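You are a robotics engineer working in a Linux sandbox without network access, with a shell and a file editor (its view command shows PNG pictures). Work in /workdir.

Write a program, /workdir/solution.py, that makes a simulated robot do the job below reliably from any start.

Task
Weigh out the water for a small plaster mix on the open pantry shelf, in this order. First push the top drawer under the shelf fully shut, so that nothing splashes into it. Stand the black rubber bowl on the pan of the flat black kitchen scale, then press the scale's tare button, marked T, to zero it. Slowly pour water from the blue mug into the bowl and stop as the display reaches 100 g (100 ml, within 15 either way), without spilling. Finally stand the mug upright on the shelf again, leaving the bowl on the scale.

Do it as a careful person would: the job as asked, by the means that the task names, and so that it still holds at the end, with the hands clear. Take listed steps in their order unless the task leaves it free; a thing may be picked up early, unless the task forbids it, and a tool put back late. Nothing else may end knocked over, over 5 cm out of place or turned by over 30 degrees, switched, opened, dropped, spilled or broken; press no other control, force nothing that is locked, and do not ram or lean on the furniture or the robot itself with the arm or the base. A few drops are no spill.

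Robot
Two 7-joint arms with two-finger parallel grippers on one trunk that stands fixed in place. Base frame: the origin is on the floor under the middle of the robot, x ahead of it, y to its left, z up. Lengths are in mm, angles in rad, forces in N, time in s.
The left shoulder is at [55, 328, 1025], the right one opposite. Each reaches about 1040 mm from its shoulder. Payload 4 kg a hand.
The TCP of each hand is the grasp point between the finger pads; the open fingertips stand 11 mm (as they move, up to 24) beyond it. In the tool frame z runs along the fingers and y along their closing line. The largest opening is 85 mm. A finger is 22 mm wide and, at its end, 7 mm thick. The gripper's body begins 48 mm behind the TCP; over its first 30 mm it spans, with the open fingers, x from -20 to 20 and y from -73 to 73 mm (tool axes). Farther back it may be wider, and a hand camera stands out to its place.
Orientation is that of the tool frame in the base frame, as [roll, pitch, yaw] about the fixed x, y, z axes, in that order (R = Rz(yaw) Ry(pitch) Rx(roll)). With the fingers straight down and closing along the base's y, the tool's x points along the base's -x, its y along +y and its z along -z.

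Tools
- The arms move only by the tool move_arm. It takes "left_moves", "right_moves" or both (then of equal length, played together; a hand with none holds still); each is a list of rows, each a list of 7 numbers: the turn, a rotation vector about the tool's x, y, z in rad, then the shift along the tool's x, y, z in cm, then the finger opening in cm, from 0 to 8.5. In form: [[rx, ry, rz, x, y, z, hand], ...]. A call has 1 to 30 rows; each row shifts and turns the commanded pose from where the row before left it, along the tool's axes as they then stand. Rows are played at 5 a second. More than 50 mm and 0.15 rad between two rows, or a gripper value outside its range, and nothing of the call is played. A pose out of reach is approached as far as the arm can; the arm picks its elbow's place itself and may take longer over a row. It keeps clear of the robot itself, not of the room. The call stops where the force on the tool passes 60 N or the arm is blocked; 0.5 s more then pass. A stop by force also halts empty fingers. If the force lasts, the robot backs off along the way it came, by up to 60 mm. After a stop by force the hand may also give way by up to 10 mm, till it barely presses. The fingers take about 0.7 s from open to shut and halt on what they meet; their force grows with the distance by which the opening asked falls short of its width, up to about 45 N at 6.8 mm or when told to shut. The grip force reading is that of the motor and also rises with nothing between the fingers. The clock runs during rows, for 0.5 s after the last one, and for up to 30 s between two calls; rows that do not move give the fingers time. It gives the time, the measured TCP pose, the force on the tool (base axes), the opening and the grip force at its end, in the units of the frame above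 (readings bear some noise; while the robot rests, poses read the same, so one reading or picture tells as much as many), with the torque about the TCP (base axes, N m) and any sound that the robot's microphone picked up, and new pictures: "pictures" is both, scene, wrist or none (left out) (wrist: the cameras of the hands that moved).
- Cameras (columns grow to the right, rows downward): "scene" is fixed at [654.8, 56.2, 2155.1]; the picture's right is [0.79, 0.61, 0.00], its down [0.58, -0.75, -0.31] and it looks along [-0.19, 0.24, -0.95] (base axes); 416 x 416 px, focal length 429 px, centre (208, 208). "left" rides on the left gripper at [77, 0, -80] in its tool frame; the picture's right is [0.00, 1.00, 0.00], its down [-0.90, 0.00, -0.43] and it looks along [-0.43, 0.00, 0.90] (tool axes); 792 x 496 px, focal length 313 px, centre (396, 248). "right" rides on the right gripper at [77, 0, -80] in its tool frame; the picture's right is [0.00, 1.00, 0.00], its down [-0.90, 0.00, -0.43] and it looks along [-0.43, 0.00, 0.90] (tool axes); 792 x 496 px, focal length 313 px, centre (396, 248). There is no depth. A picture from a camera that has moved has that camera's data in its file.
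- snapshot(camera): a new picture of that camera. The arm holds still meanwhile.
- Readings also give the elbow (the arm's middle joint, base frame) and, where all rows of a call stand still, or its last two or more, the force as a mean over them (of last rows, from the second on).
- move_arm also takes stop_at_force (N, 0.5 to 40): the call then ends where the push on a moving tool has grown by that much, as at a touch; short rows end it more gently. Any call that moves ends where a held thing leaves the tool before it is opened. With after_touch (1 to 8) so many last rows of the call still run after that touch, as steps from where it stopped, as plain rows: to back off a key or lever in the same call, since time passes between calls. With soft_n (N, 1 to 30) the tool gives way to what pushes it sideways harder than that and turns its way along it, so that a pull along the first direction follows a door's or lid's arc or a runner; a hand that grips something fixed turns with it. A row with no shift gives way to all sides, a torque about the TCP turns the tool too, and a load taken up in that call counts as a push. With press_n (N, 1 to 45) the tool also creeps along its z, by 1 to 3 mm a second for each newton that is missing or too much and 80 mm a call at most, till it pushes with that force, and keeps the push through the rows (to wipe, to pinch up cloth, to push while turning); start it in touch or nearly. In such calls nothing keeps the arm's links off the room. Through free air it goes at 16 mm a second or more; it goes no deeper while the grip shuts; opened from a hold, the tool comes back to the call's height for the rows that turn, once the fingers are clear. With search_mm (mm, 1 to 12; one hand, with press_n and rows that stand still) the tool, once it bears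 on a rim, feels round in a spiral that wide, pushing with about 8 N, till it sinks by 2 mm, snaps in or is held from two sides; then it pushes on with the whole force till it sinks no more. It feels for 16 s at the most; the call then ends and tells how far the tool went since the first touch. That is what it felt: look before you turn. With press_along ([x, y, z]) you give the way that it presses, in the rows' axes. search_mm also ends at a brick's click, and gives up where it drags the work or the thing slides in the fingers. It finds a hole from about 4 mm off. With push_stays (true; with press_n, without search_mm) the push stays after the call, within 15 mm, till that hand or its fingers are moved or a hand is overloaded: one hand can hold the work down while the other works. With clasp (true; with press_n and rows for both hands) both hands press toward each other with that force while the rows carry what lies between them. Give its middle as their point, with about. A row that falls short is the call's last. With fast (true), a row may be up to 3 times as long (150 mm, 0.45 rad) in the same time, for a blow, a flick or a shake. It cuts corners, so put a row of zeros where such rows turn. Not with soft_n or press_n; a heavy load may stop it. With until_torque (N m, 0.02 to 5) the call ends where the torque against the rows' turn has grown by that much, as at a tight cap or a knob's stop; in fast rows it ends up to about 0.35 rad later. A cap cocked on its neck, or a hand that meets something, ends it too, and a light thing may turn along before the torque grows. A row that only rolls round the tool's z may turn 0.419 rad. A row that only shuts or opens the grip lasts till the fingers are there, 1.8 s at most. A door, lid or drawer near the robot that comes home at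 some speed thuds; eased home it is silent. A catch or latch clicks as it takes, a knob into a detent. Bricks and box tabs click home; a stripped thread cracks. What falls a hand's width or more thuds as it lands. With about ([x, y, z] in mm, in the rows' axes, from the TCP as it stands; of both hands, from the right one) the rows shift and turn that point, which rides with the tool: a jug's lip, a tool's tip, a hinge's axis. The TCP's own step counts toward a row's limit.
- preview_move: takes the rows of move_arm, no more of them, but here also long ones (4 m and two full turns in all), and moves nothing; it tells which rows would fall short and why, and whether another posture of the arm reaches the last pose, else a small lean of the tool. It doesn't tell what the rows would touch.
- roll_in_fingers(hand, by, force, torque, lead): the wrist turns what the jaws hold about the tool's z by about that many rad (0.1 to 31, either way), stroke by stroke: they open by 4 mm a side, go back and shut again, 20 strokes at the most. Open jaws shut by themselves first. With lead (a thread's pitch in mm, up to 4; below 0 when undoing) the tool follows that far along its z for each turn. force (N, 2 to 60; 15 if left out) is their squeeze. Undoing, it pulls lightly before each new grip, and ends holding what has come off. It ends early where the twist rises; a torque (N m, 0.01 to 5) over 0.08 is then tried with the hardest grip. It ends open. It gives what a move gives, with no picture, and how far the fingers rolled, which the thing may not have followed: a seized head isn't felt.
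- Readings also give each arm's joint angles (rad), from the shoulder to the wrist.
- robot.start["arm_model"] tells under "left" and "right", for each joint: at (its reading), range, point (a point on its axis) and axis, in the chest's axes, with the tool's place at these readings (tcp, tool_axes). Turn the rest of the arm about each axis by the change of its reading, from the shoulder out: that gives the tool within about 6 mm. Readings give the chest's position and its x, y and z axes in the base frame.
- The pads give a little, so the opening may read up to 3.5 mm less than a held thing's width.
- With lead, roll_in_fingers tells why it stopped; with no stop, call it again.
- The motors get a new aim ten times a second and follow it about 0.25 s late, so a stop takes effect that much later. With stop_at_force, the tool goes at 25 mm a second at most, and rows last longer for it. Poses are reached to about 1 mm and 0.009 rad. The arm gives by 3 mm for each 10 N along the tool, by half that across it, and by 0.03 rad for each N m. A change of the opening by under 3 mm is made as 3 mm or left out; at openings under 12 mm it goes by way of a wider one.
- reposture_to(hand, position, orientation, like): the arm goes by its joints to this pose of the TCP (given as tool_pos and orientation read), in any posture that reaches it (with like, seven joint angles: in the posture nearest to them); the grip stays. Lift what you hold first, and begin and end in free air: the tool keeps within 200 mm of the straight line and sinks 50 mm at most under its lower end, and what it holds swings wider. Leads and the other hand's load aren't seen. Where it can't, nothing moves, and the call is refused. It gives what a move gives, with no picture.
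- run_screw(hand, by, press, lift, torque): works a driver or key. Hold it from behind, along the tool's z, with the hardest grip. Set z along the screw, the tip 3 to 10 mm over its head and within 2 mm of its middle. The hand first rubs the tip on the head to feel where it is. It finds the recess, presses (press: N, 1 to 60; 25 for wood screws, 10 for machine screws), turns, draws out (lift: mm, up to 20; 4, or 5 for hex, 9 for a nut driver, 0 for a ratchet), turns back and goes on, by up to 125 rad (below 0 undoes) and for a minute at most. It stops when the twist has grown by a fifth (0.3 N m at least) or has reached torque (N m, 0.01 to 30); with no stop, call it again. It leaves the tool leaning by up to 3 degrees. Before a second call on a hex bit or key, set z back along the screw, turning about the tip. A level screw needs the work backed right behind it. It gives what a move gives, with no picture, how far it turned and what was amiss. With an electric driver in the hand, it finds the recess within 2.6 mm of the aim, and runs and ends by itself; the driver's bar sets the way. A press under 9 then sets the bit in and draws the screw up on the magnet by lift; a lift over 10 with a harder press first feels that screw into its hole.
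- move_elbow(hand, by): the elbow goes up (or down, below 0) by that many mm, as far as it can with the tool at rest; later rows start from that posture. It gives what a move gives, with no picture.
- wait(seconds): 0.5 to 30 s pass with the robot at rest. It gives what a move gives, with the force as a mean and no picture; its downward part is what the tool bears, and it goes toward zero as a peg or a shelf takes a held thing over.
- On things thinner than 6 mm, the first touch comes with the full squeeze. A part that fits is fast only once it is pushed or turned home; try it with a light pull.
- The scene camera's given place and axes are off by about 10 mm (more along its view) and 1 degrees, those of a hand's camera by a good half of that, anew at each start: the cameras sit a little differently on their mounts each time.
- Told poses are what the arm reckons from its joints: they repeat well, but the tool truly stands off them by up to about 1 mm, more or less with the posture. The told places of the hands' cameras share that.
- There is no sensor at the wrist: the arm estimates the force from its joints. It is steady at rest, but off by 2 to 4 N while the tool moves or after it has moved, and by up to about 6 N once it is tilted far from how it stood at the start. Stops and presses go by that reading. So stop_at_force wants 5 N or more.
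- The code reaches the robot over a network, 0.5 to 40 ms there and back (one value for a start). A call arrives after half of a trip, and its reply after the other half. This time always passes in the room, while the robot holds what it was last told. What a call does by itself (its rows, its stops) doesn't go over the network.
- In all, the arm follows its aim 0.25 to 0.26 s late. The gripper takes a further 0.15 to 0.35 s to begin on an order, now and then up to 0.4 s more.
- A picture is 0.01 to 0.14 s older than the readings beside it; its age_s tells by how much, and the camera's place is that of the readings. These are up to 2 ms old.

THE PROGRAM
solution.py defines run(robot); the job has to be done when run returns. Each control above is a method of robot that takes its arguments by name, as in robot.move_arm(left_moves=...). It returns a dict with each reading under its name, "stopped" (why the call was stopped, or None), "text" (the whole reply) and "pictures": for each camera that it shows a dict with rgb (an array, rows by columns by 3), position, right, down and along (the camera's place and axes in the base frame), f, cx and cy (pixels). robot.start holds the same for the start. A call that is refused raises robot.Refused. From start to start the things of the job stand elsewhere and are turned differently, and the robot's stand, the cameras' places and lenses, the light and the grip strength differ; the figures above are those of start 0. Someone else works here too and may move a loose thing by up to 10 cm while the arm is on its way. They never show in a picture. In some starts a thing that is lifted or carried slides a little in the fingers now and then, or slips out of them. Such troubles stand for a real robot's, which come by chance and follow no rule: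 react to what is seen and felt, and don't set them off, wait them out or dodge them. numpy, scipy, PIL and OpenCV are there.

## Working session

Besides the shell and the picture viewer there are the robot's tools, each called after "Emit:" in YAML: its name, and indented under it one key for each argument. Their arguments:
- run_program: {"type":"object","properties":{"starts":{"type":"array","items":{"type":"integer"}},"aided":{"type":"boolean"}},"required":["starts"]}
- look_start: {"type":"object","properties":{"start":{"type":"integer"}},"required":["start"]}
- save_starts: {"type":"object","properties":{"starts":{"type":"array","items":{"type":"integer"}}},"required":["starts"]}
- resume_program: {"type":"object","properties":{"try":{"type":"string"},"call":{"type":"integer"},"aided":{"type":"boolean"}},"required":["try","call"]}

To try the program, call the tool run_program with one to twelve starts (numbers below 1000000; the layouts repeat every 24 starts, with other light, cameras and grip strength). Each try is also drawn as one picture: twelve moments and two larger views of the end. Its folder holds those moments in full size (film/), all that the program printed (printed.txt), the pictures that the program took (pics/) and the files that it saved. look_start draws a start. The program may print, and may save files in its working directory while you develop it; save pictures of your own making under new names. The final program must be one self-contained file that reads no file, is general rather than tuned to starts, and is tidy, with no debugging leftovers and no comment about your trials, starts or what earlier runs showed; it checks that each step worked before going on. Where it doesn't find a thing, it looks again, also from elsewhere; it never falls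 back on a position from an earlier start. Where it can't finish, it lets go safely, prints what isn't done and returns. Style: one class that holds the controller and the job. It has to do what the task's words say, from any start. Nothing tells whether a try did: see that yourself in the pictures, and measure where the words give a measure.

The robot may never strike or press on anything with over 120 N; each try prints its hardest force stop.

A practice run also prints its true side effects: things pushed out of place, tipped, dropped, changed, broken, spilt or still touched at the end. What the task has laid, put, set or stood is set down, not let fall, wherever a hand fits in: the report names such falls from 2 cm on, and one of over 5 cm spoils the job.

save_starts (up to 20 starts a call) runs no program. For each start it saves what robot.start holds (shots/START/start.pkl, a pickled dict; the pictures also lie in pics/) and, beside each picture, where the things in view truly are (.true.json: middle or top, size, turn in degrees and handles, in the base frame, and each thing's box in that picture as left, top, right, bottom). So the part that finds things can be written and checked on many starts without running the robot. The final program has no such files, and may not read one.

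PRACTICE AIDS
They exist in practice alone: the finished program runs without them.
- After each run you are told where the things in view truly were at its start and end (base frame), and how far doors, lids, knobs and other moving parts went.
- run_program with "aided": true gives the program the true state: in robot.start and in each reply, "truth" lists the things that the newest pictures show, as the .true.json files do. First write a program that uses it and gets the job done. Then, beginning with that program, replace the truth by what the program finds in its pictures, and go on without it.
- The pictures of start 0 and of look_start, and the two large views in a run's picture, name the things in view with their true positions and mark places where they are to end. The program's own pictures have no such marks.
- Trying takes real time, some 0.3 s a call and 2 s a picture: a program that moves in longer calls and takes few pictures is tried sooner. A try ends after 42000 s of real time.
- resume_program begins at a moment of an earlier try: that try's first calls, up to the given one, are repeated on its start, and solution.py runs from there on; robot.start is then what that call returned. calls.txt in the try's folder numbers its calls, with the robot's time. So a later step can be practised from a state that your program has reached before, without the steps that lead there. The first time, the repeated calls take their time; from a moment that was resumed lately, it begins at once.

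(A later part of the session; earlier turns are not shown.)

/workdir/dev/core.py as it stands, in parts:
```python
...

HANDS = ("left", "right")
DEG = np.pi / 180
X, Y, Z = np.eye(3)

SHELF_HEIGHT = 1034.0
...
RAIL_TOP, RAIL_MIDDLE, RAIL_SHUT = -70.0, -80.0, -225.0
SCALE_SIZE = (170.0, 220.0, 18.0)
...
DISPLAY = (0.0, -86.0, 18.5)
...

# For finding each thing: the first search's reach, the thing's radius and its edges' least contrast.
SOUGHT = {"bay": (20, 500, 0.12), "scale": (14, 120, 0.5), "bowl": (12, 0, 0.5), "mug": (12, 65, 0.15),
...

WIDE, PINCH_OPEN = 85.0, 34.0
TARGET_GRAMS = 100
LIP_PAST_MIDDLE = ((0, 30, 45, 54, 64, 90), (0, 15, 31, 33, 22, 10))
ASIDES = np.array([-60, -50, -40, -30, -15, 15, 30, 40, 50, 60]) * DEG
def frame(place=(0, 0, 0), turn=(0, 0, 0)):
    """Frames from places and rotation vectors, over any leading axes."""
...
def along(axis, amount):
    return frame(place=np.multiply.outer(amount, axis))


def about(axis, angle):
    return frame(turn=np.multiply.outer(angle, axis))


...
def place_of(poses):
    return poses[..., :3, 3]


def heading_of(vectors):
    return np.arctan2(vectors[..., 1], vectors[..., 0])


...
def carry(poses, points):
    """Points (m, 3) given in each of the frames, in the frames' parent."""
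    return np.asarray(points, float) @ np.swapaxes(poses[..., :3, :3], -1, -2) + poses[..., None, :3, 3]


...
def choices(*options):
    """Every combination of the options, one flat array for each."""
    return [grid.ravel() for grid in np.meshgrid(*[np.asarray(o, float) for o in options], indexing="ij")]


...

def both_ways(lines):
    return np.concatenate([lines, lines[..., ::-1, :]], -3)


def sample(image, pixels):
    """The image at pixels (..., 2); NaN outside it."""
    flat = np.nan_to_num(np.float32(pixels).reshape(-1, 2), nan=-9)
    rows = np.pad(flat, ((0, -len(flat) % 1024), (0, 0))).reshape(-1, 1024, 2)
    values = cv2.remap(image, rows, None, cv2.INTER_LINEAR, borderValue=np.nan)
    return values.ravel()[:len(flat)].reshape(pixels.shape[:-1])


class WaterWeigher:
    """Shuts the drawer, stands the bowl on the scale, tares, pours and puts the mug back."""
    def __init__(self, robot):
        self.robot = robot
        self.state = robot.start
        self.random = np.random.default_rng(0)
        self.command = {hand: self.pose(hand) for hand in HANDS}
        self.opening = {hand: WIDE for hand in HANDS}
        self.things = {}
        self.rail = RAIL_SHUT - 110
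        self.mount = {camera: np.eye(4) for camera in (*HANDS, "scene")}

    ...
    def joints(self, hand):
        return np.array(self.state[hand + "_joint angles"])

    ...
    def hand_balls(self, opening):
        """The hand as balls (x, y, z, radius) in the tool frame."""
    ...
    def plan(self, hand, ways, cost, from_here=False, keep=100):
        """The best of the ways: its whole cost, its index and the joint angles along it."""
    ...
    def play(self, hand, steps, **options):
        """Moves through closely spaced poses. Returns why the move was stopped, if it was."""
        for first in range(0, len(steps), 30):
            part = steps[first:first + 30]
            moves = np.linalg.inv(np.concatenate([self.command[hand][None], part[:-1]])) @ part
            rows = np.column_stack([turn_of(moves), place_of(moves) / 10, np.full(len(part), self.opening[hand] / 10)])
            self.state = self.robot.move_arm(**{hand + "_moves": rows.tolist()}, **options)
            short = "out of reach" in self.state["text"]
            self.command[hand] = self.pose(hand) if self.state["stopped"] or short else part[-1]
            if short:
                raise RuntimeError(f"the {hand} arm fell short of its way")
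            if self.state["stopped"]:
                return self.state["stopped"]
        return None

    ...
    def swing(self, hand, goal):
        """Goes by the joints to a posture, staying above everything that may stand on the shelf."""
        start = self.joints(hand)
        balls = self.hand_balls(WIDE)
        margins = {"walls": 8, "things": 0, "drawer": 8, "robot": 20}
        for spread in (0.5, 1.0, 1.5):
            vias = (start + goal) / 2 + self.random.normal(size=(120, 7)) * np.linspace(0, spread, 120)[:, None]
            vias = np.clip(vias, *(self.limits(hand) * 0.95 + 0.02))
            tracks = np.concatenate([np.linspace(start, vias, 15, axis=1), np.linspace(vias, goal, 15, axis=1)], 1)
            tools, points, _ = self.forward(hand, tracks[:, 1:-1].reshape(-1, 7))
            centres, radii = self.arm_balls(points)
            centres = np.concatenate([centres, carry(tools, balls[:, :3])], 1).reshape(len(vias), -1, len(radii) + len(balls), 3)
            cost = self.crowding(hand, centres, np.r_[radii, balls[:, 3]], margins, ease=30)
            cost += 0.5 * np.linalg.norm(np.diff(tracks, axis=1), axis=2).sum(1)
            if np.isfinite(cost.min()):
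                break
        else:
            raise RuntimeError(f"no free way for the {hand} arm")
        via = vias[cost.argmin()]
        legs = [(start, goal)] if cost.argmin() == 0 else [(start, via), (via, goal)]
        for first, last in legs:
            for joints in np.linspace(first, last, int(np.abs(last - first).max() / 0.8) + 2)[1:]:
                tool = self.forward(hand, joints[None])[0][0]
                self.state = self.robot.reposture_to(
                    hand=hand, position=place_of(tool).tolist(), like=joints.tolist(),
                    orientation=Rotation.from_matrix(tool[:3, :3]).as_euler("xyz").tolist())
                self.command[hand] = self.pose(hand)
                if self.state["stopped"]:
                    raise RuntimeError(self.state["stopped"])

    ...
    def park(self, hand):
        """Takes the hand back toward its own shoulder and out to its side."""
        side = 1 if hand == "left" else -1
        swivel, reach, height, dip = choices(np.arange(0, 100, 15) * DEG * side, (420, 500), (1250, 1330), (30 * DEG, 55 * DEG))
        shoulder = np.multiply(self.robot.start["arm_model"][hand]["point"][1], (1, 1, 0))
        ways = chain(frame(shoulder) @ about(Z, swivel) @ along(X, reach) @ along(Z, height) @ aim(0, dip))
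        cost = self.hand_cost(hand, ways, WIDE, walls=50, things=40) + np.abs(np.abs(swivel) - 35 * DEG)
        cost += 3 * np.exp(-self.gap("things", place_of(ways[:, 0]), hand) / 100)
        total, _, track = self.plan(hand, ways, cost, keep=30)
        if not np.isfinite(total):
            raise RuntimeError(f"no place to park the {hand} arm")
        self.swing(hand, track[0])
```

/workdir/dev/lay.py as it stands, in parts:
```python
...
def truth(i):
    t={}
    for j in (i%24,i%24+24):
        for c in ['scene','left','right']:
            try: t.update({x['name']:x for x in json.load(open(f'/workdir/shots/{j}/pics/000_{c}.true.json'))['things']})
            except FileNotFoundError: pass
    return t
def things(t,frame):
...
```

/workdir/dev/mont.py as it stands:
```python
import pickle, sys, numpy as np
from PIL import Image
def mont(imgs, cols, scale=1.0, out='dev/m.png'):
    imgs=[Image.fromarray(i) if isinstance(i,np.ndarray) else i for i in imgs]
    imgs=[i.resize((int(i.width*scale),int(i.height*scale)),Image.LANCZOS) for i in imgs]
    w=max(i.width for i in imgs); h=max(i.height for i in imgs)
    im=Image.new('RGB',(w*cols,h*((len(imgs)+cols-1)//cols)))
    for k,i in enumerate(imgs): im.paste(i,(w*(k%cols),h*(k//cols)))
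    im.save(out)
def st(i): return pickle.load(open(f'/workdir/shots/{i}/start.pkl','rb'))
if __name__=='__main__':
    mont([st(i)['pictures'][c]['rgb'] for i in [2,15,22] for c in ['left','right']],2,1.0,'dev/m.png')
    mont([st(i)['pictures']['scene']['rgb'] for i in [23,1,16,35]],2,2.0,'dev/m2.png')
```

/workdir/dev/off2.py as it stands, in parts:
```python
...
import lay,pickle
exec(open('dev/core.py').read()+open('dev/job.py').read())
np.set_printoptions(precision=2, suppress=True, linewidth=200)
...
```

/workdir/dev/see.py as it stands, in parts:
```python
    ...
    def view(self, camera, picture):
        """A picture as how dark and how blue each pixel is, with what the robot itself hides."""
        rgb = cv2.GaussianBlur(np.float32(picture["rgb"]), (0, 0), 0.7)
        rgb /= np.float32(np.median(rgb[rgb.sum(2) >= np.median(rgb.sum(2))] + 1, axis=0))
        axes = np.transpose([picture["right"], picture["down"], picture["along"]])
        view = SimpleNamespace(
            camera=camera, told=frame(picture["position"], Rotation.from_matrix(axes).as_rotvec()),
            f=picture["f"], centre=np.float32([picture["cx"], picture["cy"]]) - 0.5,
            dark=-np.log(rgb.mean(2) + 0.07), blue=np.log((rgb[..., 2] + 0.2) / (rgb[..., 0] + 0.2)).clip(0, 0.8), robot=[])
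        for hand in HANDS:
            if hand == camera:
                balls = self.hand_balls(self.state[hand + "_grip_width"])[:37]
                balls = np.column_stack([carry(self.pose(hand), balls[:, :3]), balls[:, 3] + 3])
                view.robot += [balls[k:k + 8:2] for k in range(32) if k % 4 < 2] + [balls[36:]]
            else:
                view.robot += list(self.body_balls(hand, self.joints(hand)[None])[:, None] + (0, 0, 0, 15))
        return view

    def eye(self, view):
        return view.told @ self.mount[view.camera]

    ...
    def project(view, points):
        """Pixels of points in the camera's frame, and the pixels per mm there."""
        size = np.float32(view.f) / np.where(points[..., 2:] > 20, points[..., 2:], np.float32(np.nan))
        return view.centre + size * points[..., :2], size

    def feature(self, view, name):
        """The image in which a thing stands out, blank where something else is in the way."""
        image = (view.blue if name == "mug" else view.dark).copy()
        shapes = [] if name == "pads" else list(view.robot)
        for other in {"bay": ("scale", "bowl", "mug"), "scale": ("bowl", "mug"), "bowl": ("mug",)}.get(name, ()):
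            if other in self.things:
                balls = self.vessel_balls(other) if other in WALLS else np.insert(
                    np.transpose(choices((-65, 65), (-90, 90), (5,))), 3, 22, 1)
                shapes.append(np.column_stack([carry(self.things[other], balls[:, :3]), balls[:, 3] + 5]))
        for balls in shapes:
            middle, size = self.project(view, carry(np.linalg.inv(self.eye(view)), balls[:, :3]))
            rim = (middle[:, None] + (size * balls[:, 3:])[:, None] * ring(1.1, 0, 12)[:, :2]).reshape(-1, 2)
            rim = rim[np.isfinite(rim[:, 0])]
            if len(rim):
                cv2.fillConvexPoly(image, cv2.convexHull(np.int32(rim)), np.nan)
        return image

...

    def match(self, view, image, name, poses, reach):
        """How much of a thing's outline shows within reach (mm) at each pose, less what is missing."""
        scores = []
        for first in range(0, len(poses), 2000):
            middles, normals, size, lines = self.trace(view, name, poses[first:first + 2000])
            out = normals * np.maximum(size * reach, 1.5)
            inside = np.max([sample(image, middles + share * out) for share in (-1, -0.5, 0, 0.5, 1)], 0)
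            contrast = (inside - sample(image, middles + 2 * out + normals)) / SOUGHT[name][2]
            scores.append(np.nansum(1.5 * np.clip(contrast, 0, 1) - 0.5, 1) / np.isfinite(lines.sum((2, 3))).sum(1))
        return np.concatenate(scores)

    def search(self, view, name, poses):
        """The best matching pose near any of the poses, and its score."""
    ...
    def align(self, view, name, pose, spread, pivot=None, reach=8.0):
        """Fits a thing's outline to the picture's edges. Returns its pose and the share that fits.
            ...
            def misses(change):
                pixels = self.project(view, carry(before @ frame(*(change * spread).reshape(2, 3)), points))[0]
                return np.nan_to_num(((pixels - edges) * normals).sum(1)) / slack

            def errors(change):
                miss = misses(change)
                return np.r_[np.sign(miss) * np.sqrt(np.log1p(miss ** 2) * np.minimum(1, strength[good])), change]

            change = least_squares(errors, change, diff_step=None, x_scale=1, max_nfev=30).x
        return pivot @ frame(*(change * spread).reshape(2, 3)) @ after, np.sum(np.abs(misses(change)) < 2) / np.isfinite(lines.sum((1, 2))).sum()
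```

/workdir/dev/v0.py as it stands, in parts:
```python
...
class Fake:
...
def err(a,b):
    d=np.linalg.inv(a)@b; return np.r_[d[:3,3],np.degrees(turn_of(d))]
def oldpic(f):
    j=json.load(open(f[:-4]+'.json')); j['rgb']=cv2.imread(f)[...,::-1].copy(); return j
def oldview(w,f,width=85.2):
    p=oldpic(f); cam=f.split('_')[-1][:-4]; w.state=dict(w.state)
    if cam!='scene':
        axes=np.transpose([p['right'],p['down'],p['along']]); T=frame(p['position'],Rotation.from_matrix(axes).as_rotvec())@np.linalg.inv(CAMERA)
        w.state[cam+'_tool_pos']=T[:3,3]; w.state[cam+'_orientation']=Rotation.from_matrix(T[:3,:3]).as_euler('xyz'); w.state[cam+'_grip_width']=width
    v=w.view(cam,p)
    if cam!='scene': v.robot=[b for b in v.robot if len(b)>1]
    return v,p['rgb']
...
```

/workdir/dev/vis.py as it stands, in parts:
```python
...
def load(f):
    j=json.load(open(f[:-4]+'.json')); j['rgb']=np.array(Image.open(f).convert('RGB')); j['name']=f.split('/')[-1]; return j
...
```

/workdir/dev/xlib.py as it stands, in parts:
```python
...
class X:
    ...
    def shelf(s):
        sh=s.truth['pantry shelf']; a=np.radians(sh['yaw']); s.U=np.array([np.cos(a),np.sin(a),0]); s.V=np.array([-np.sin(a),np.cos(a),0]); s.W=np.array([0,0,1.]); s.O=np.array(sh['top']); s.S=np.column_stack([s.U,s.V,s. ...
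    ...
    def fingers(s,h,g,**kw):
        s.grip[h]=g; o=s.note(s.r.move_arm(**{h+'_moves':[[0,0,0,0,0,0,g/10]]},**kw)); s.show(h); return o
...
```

View /workdir/dev/m.png

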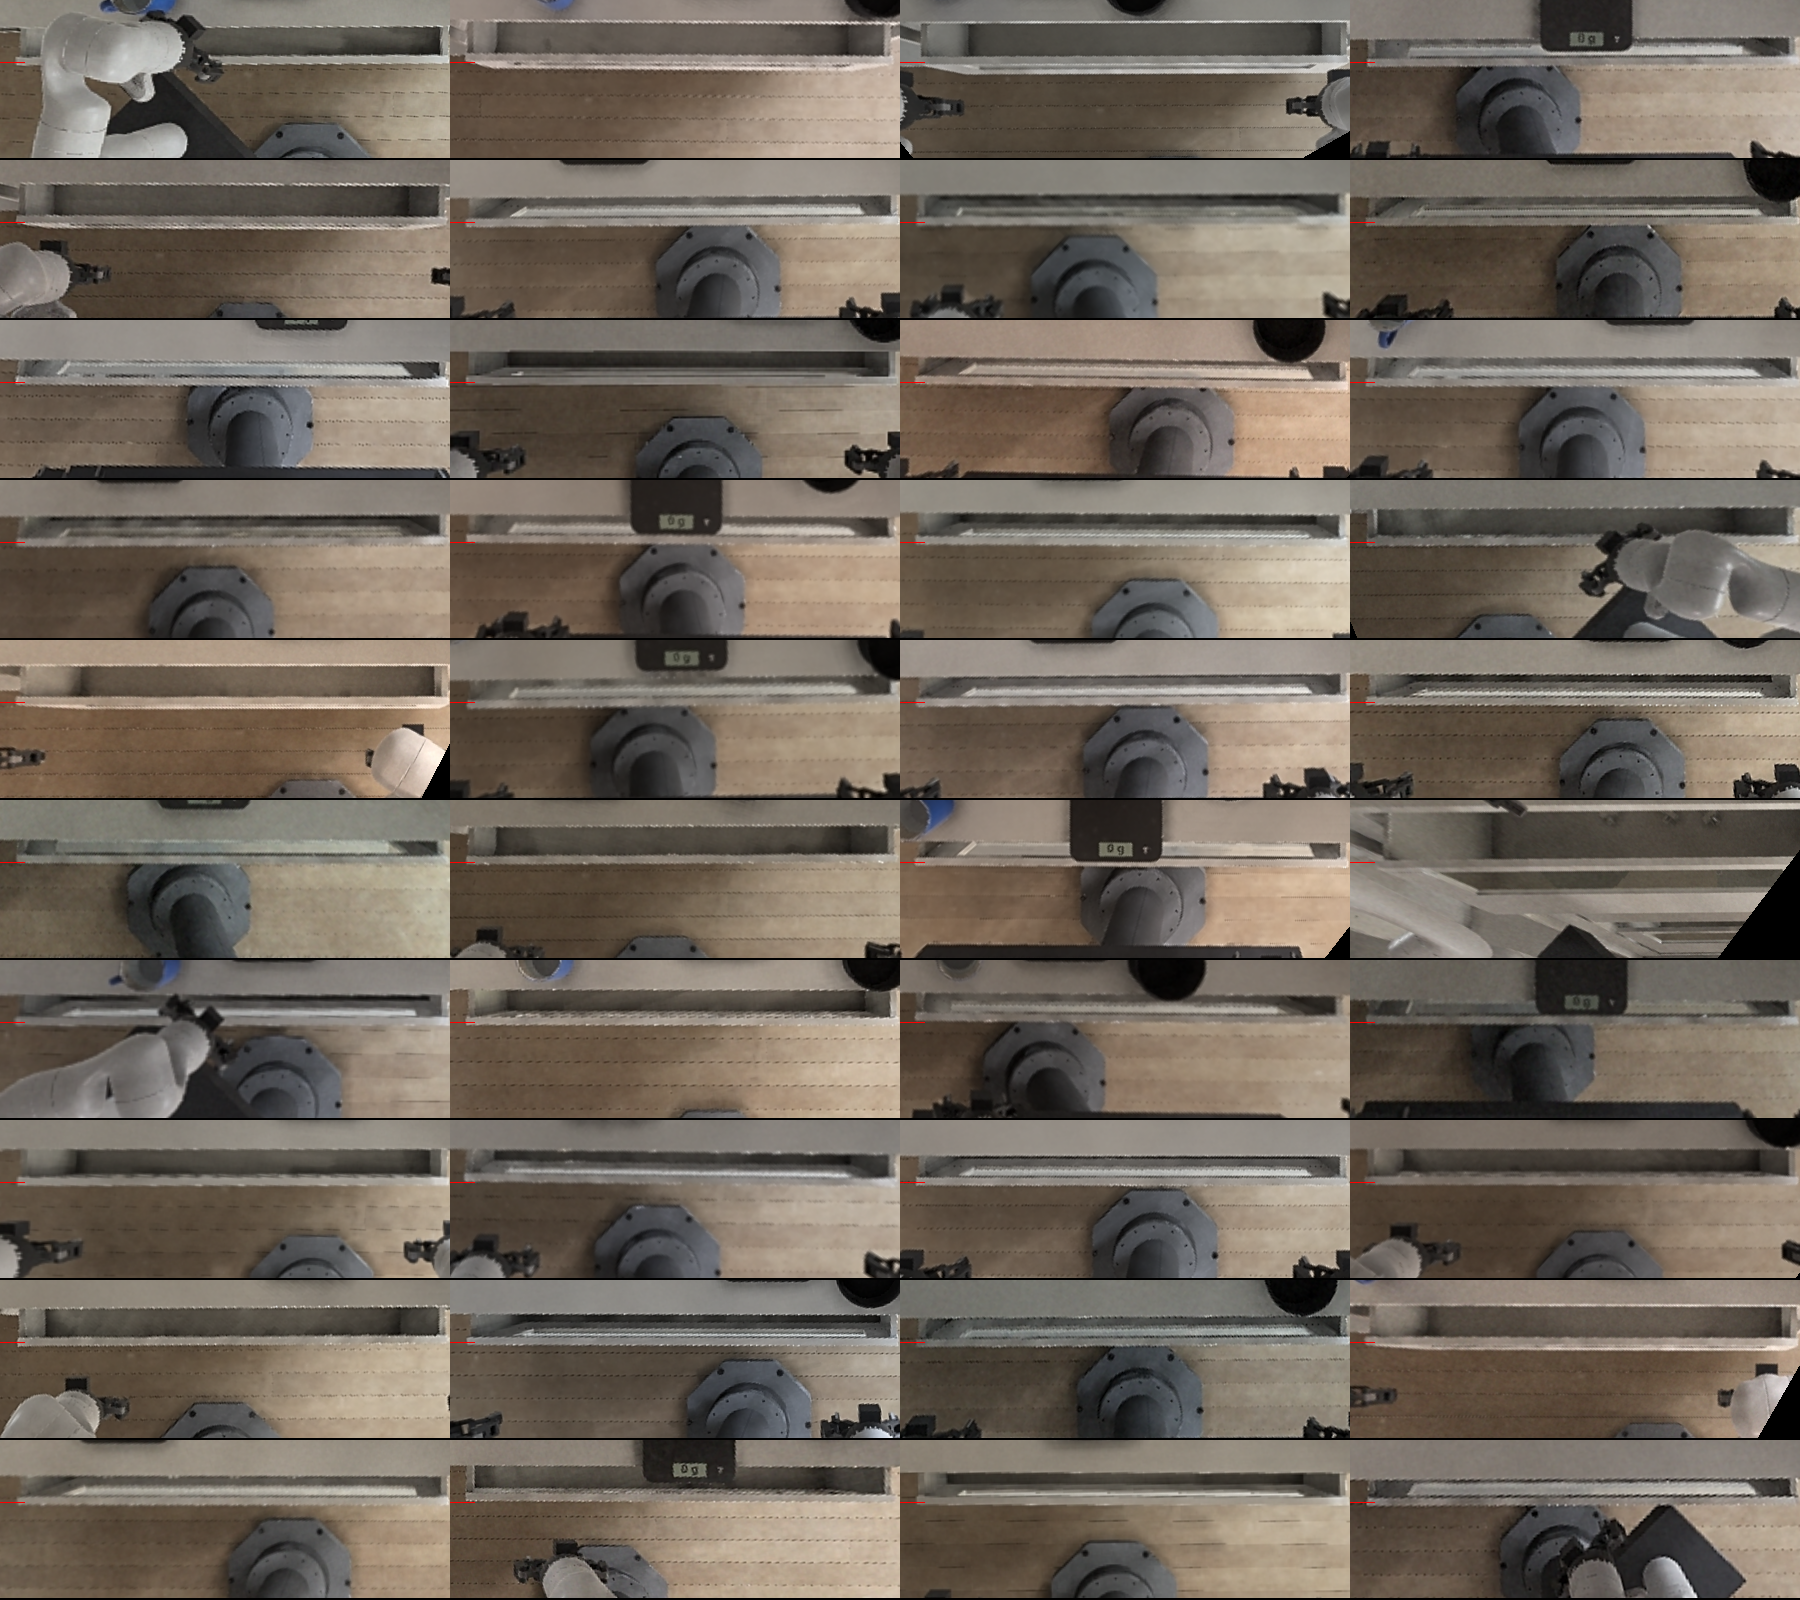

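```bash
cd /workdir && python3 - <<'E'
s=open('dev/core.py').read()
a=s.index("# For finding each thing"); b=s.index("WIDE, PINCH_OPEN")
s=s[:a]+'''# For finding each thing: the first search's reach, the thing's radius and its edges' full contrast.
SOUGHT = {"bay": (20, 500, 0.12), "scale": (14, 120, 0.5), "bowl": (12, 0, 0.5), "mug": (12, 65, 0.15),
          "display": (4, 30, 0.5), "pads": (1.5, 0, 0.25)}
# The middle lines of the display's bold letters, in hundredths of the font's size.
GLYPHS = {
    "0": "28,64 16,59 11,46 11,21 17,8 28,5 41,10 45,24 45,47 41,59 28,64",
    "1": "12,56 31,63 29,6 12,5 47,6",
    "2": "11,55 18,62 30,64 42,60 45,50 40,38 17,20 8,7 47,6",
    "3": "10,56 19,62 29,64 42,59 45,49 34,35 25,35 34,35 47,21 42,8 28,5 18,6 9,14",
    "4": "39,5 40,62 33,61 5,20 50,19",
    "5": "43,64 13,63 11,37 31,40 42,37 47,25 44,12 34,5 21,6 10,12",
    "6": "43,59 31,64 18,61 10,46 11,19 18,8 30,4 42,9 47,22 42,35 33,38 12,36",
    "7": "9,64 46,62 31,35 24,22 21,5",
    "8": "28,36 17,40 10,53 17,61 28,64 40,61 46,53 38,38 17,35 8,19 14,7 28,4 41,7 47,20 39,33 28,36",
    "9": "11,11 24,5 39,8 46,24 44,51 39,61 27,64 13,59 10,44 14,33 27,30 44,33",
    "g": "49,43 26,49 15,44 11,28 14,10 25,5 45,9 49,47 48,-5 41,-14 28,-16 14,-11",
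    "-": "9,26 24,26",
}
ADVANCES = {"#": 55.6, " ": 27.8, "g": 61.1, "-": 33.3}
FONT_SIZE, LINE_WIDTH = 21.3, 50.4

'''+s[b:]
s=s.replace("TARGET_GRAMS = 100\n","TARGET_GRAMS, ENOUGH_GRAMS, MOST_GRAMS = 100, 92, 115\nROUNDS = 14\n")
s=s.replace('''        self.rail = RAIL_SHUT - 110
''','''        self.rail = RAIL_SHUT - 300
        self.parked = set()
        self.load = None
        self.shut = self.tared = False
        self.grams = 0
''')
s=s.replace('''        for first in range(0, len(steps), 30):
''','''        self.parked.discard(hand)
        for first in range(0, len(steps), 30):
''')
s=s.replace('''        start = self.joints(hand)
        balls = self.hand_balls(WIDE)
''','''        self.parked.discard(hand)
        start = self.joints(hand)
        balls = self.hand_balls(WIDE)
''')
a=s.index("        total, _, track = self.plan(hand, ways, cost, keep=30)")
s=s[:a]+'''        total, _, track = self.plan(hand, ways, cost, keep=30)
        if not np.isfinite(total):
            raise RuntimeError(f"no place to park the {hand} arm")
        self.swing(hand, track[0])
        self.parked.add(hand)
'''
s=s.replace('''def both_ways''','''def shifts(xs, ys, zs=(0,)):
    return frame(np.transpose(choices(xs, ys, zs)))


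def glyph(letter):
    """A letter's ink, rows running upward; row 48 lies on the display's middle line."""
    line = np.array([point.split(",") for point in GLYPHS[letter].split()], np.int32) + np.int32([0, 24])
    ink = cv2.polylines(np.zeros((100, 62), np.float32), [line], False, 1, 12)
    return cv2.GaussianBlur(ink, (0, 0), 3)[2:98, :int(ADVANCES.get(letter, ADVANCES["#"]))]


def both_ways''')
open('dev/core.py','w').write(s)
s=open('dev/see.py').read()
s=s.replace(".clip(0, 0.8), robot=[])",", robot=[])").replace('''image = (view.blue if name == "mug" else view.dark).copy()''','''image = view.blue.clip(0, 0.8) if name == "mug" else view.dark.copy()''')
s=s.replace("def match(","def match(").replace(", diff_step=None, x_scale=1","")
s+='''
    def spot(self, view, image, pose, xs, ys):
        """The image on a grid in the xy plane of a frame."""
        points = np.stack([*np.meshgrid(xs, ys), np.zeros((len(ys), len(xs)))], -1)
        return sample(image, self.project(view, carry(np.linalg.inv(self.eye(view)) @ pose, points))[0])

    def look(self, camera, settle=True):
        if settle and camera in HANDS:
            self.state = self.robot.wait(seconds=0.5)
        return self.view(camera, self.robot.snapshot(camera=camera)["pictures"][camera])

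    def calibrate(self, view):
        """Finds how a hand's camera sits on its mount from where it sees the open fingers."""
        tool, across = self.pose(view.camera), np.arange(-13, 14, 1.5)
        near = self.eye(view) @ shifts(across, across, np.arange(-20, 21, 2.5)) @ np.linalg.inv(self.eye(view)) @ tool
        pads = self.search(view, "pads", near)[0]
        pivot = pads @ np.linalg.inv(tool) @ self.eye(view)
        pads, share = self.align(view, "pads", pads, (4, 4, 6, .005, .005, .005), pivot, reach=1.6)
        if share > 0.5:
            self.remount(view, pads, tool)

    def remount(self, view, seen, true):
        """Corrects a camera's place, so that what it saw at one pose lies at another."""
        self.mount[view.camera] = np.linalg.inv(view.told) @ true @ np.linalg.inv(seen) @ self.eye(view)

    def find_bay(self, view):
        """The bay by the shadows in its corners, or None; near where it is known to be, if it is."""
        if "bay" in self.things:
            poses = self.things["bay"] @ shifts(*[np.arange(-50, 51, 25)] * 2)
        else:
            poses = shifts(np.arange(-250, 251, 25), np.arange(650, 1151, 25), [SHELF_HEIGHT])
            poses = (about(Z, np.arange(-162, -17, 3) * DEG)[:, None] @ poses).reshape(-1, 4, 4)
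        bay, score = self.search(view, "bay", poses)
        if score < 0.3:
            return None
        if view.camera == "scene":
            return self.align(view, "bay", bay, (8, 8, 8, .008, .008, .008), self.eye(view), reach=20)[0]
        return self.align(view, "bay", bay, (10, 10, 0, 0, 0, .02), reach=20)[0]

    def bound_drawer(self, view):
        """The drawer can't stand out to where the brown floor shows through the plane of its top."""
        across, depths = np.arange(-350, 351, 10), np.arange(RAIL_SHUT - 300, RAIL_SHUT - 30, 4)
        blue = self.spot(view, view.blue, self.things["bay"] @ along(Z, RAIL_TOP), across, depths)
        floor = np.convolve((blue < -0.12).mean(1) > 0.3, np.ones(7))[:len(depths)] == 7
        self.rail = depths[floor].max(initial=self.rail)

    def settled(self, name, poses):
        """A thing's poses as it stands there, upright, on the scale or on the shelf."""
        places = place_of(poses) * (1, 1, 0) + SHELF_HEIGHT * Z
        if name != "scale" and "scale" in self.things:
            local = carry(np.linalg.inv(self.things["scale"]), places)
            places[(np.abs(local[:, :2]) < np.multiply(SCALE_SIZE[:2], 0.5)).all(1), 2] += SCALE_SIZE[2]
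        return frame(places) @ about(Z, heading_of(poses[:, :3, 0]))

    def locate(self, view, name, enough=0.45):
        """Looks for a loose thing where it was, and wherever it may have gone. Tells whether it was seen."""
        reach, radius, _ = SOUGHT[name]
        turns = about(Z, np.linspace(0, 2 * np.pi, max(1, int(0.75 * radius / reach) * 4), endpoint=False))
        poses = self.things["bay"] @ shifts(np.arange(-470, 471, 1.4 * reach), np.arange(-250, 221, 1.4 * reach))
        last = self.things.get(name)
        if last is not None and view.camera in HANDS:
            poses = poses[np.linalg.norm(place_of(poses) - place_of(last), axis=1) < 170]
        pose, score = self.search(view, name, (self.settled(name, poses)[:, None] @ turns).reshape(-1, 4, 4))
        if last is not None:
            stayed, stayed_score = self.search(view, name, last[None])
            if stayed_score > score - (0.04 if name == "mug" else 0.15):
                pose, score = stayed, stayed_score
        if score >= enough:
            pose = self.align(view, name, pose, (10, 10, 1, .003, .003, 0.2 if radius else 0), reach=6)[0]
            self.things[name] = self.settled(name, pose[None])[0]
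        return score >= enough

    def inspect(self, hand, name):
        """Takes a close look at a thing, and notes whatever else shows clearly."""
        view = self.look(hand)
        bay, share = self.align(view, "bay", self.things["bay"], (3, 3, 0, 0, 0, .003), reach=16)
        if share > 0.25:
            self.things["bay"] = bay
        seen = [other for other in LOOSE if self.locate(view, other, 0.4 if other == name else 0.65)]
        if name not in seen:
            raise RuntimeError(f"the {name} is not where it was")
        return view

    def read(self, view):
        """The grams that the scale's display shows in this view, or None."""
        near = self.things["scale"] @ frame(DISPLAY) @ shifts(*[np.arange(-12, 13, 4)] * 2)
        display = self.search(view, "display", near)[0]
        display = self.align(view, "display", display, (5, 5, 3, .02, .02, .05), reach=3)[0]
        readings = [(0.6, None)]
        for layout in ("# g", "## g", "### g", "-# g", "-## g"):
            advances = np.array([ADVANCES[kind] for kind in layout])
            size = min(FONT_SIZE / 100, LINE_WIDTH / advances.sum())
            letters = []
            for kind, left, advance in zip(layout, np.cumsum(advances) - advances - advances.sum() / 2, advances):
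                cell = self.spot(view, view.dark, display, size * (left + np.arange(-4, advance + 2)), size * np.arange(-49, 53))
                letters += [max((cv2.matchTemplate(np.nan_to_num(cell), glyph(letter), cv2.TM_CCOEFF_NORMED).max(), letter)
                                for letter in ("0123456789" if kind == "#" else kind))] if kind != " " else []
            scores, text = zip(*letters)
            readings.append((min(scores), int("".join(text[:-1]))))
        return max(readings, key=lambda reading: reading[0])[1]
'''
open('dev/see.py','w').write(s)
s=open('dev/core.py').read()
s=s.replace('HANDS = ("left", "right")\n','HANDS = ("left", "right")\nLOOSE = ("mug", "scale", "bowl")\n')
open('dev/core.py','w').write(s)
E
cat > dev/v12.py <<'E'
exec(open('/workdir/dev/v0.py').read())
S=pickle.load(open('dev/disp.pkl','rb'))
L=[0,60,0,0,3,17,32,51,66,72,82,93,103,116,120,125,122,0,0,11,29,44,65,90,104,96,0,9,28,43,65,91,103,95,95,0,18,34,50,75,100,116,111,111]
w=WaterWeigher(Fake(2)); T=lay.things(lay.truth(2),frame); w.things=T
for h in HANDS: w.calibrate(w.view(h,w.state['pictures'][h])); print(err(np.eye(4),w.mount[h]))
rng=np.random.default_rng(0)
for sc,noise in ((1,0),(.7,2),(.55,3),(.45,3)):
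    out=[]; t0=time.time()
    for (f,_),n in zip(S,L):
        v,rgb=oldview(w,f,0 if '085' in f else 85)
        if sc<1:
            p=oldpic(f); r=cv2.resize(rgb,None,fx=sc,fy=sc,interpolation=cv2.INTER_AREA); p.update(rgb=np.clip(r+rng.normal(size=r.shape)*noise,0,255),f=p['f']*sc,cx=p['cx']*sc,cy=p['cy']*sc); rb=v.robot; v=w.view(v.camera,p); v.robot=rb
        r=w.read(v)
        if r!=n: out.append((n,r))
    print(sc,out,round((time.time()-t0)/44,2))
for i in range(40):
    w=WaterWeigher(Fake(i)); T=lay.things(lay.truth(i),frame); v=w.view('scene',w.state['pictures']['scene'])
    b=w.find_bay(v); w.remount(v,b,T['bay']); w.things['bay']=T['bay']; w.bound_drawer(v); w.things=T; print(i,w.rail,w.read(v),end=' | ')
E
python3 dev/v12.py
```

```text
[-5.7 -2.3 -1.3  0.2 -0.5  0. ]
[ 1.   3.2 -3.8  0.2 -0.2  0.2]
1 [] 0.12
0.7 [] 0.15
0.55 [(0, 8), (0, 8), (104, 144), (116, 118)] 0.14
0.45 [(0, 8), (0, 8), (29, 79), (65, 45), (104, None), (0, None), (50, 54), (116, 114)] 0.14
0 -333.0 0 | 1 -345.0 8 | 2 -349.0 0 | 3 -525.0 8 | 4 -341.0 9 | 5 -337.0 0 | 6 -525.0 None | 7 -333.0 0 | 8 -525.0 0 | 9 -333.0 6 | 10 -333.0 0 | 11 -337.0 9 | 12 -337.0 4 | 13 -333.0 8 | 14 -333.0 6 | 15 -333.0 8 | 16 -341.0 0 | 17 -341.0 8 | 18 -337.0 0 | 19 -333.0 0 | 20 -373.0 8 | 21 -333.0 0 | 22 -337.0 0 | 23 -525.0 0 | 24 -337.0 4 | 25 -333.0 0 | 26 -525.0 8 | 27 -381.0 8 | 28 -333.0 0 | 29 -333.0 4 | 30 -333.0 0 | 31 -333.0 8 | 32 -333.0 6 | 33 -333.0 0 | 34 -337.0 0 | 35 -341.0 0 | 36 -333.0 9 | 37 -325.0 0 | 38 -333.0 9 | 39 -337.0 8 | 
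```

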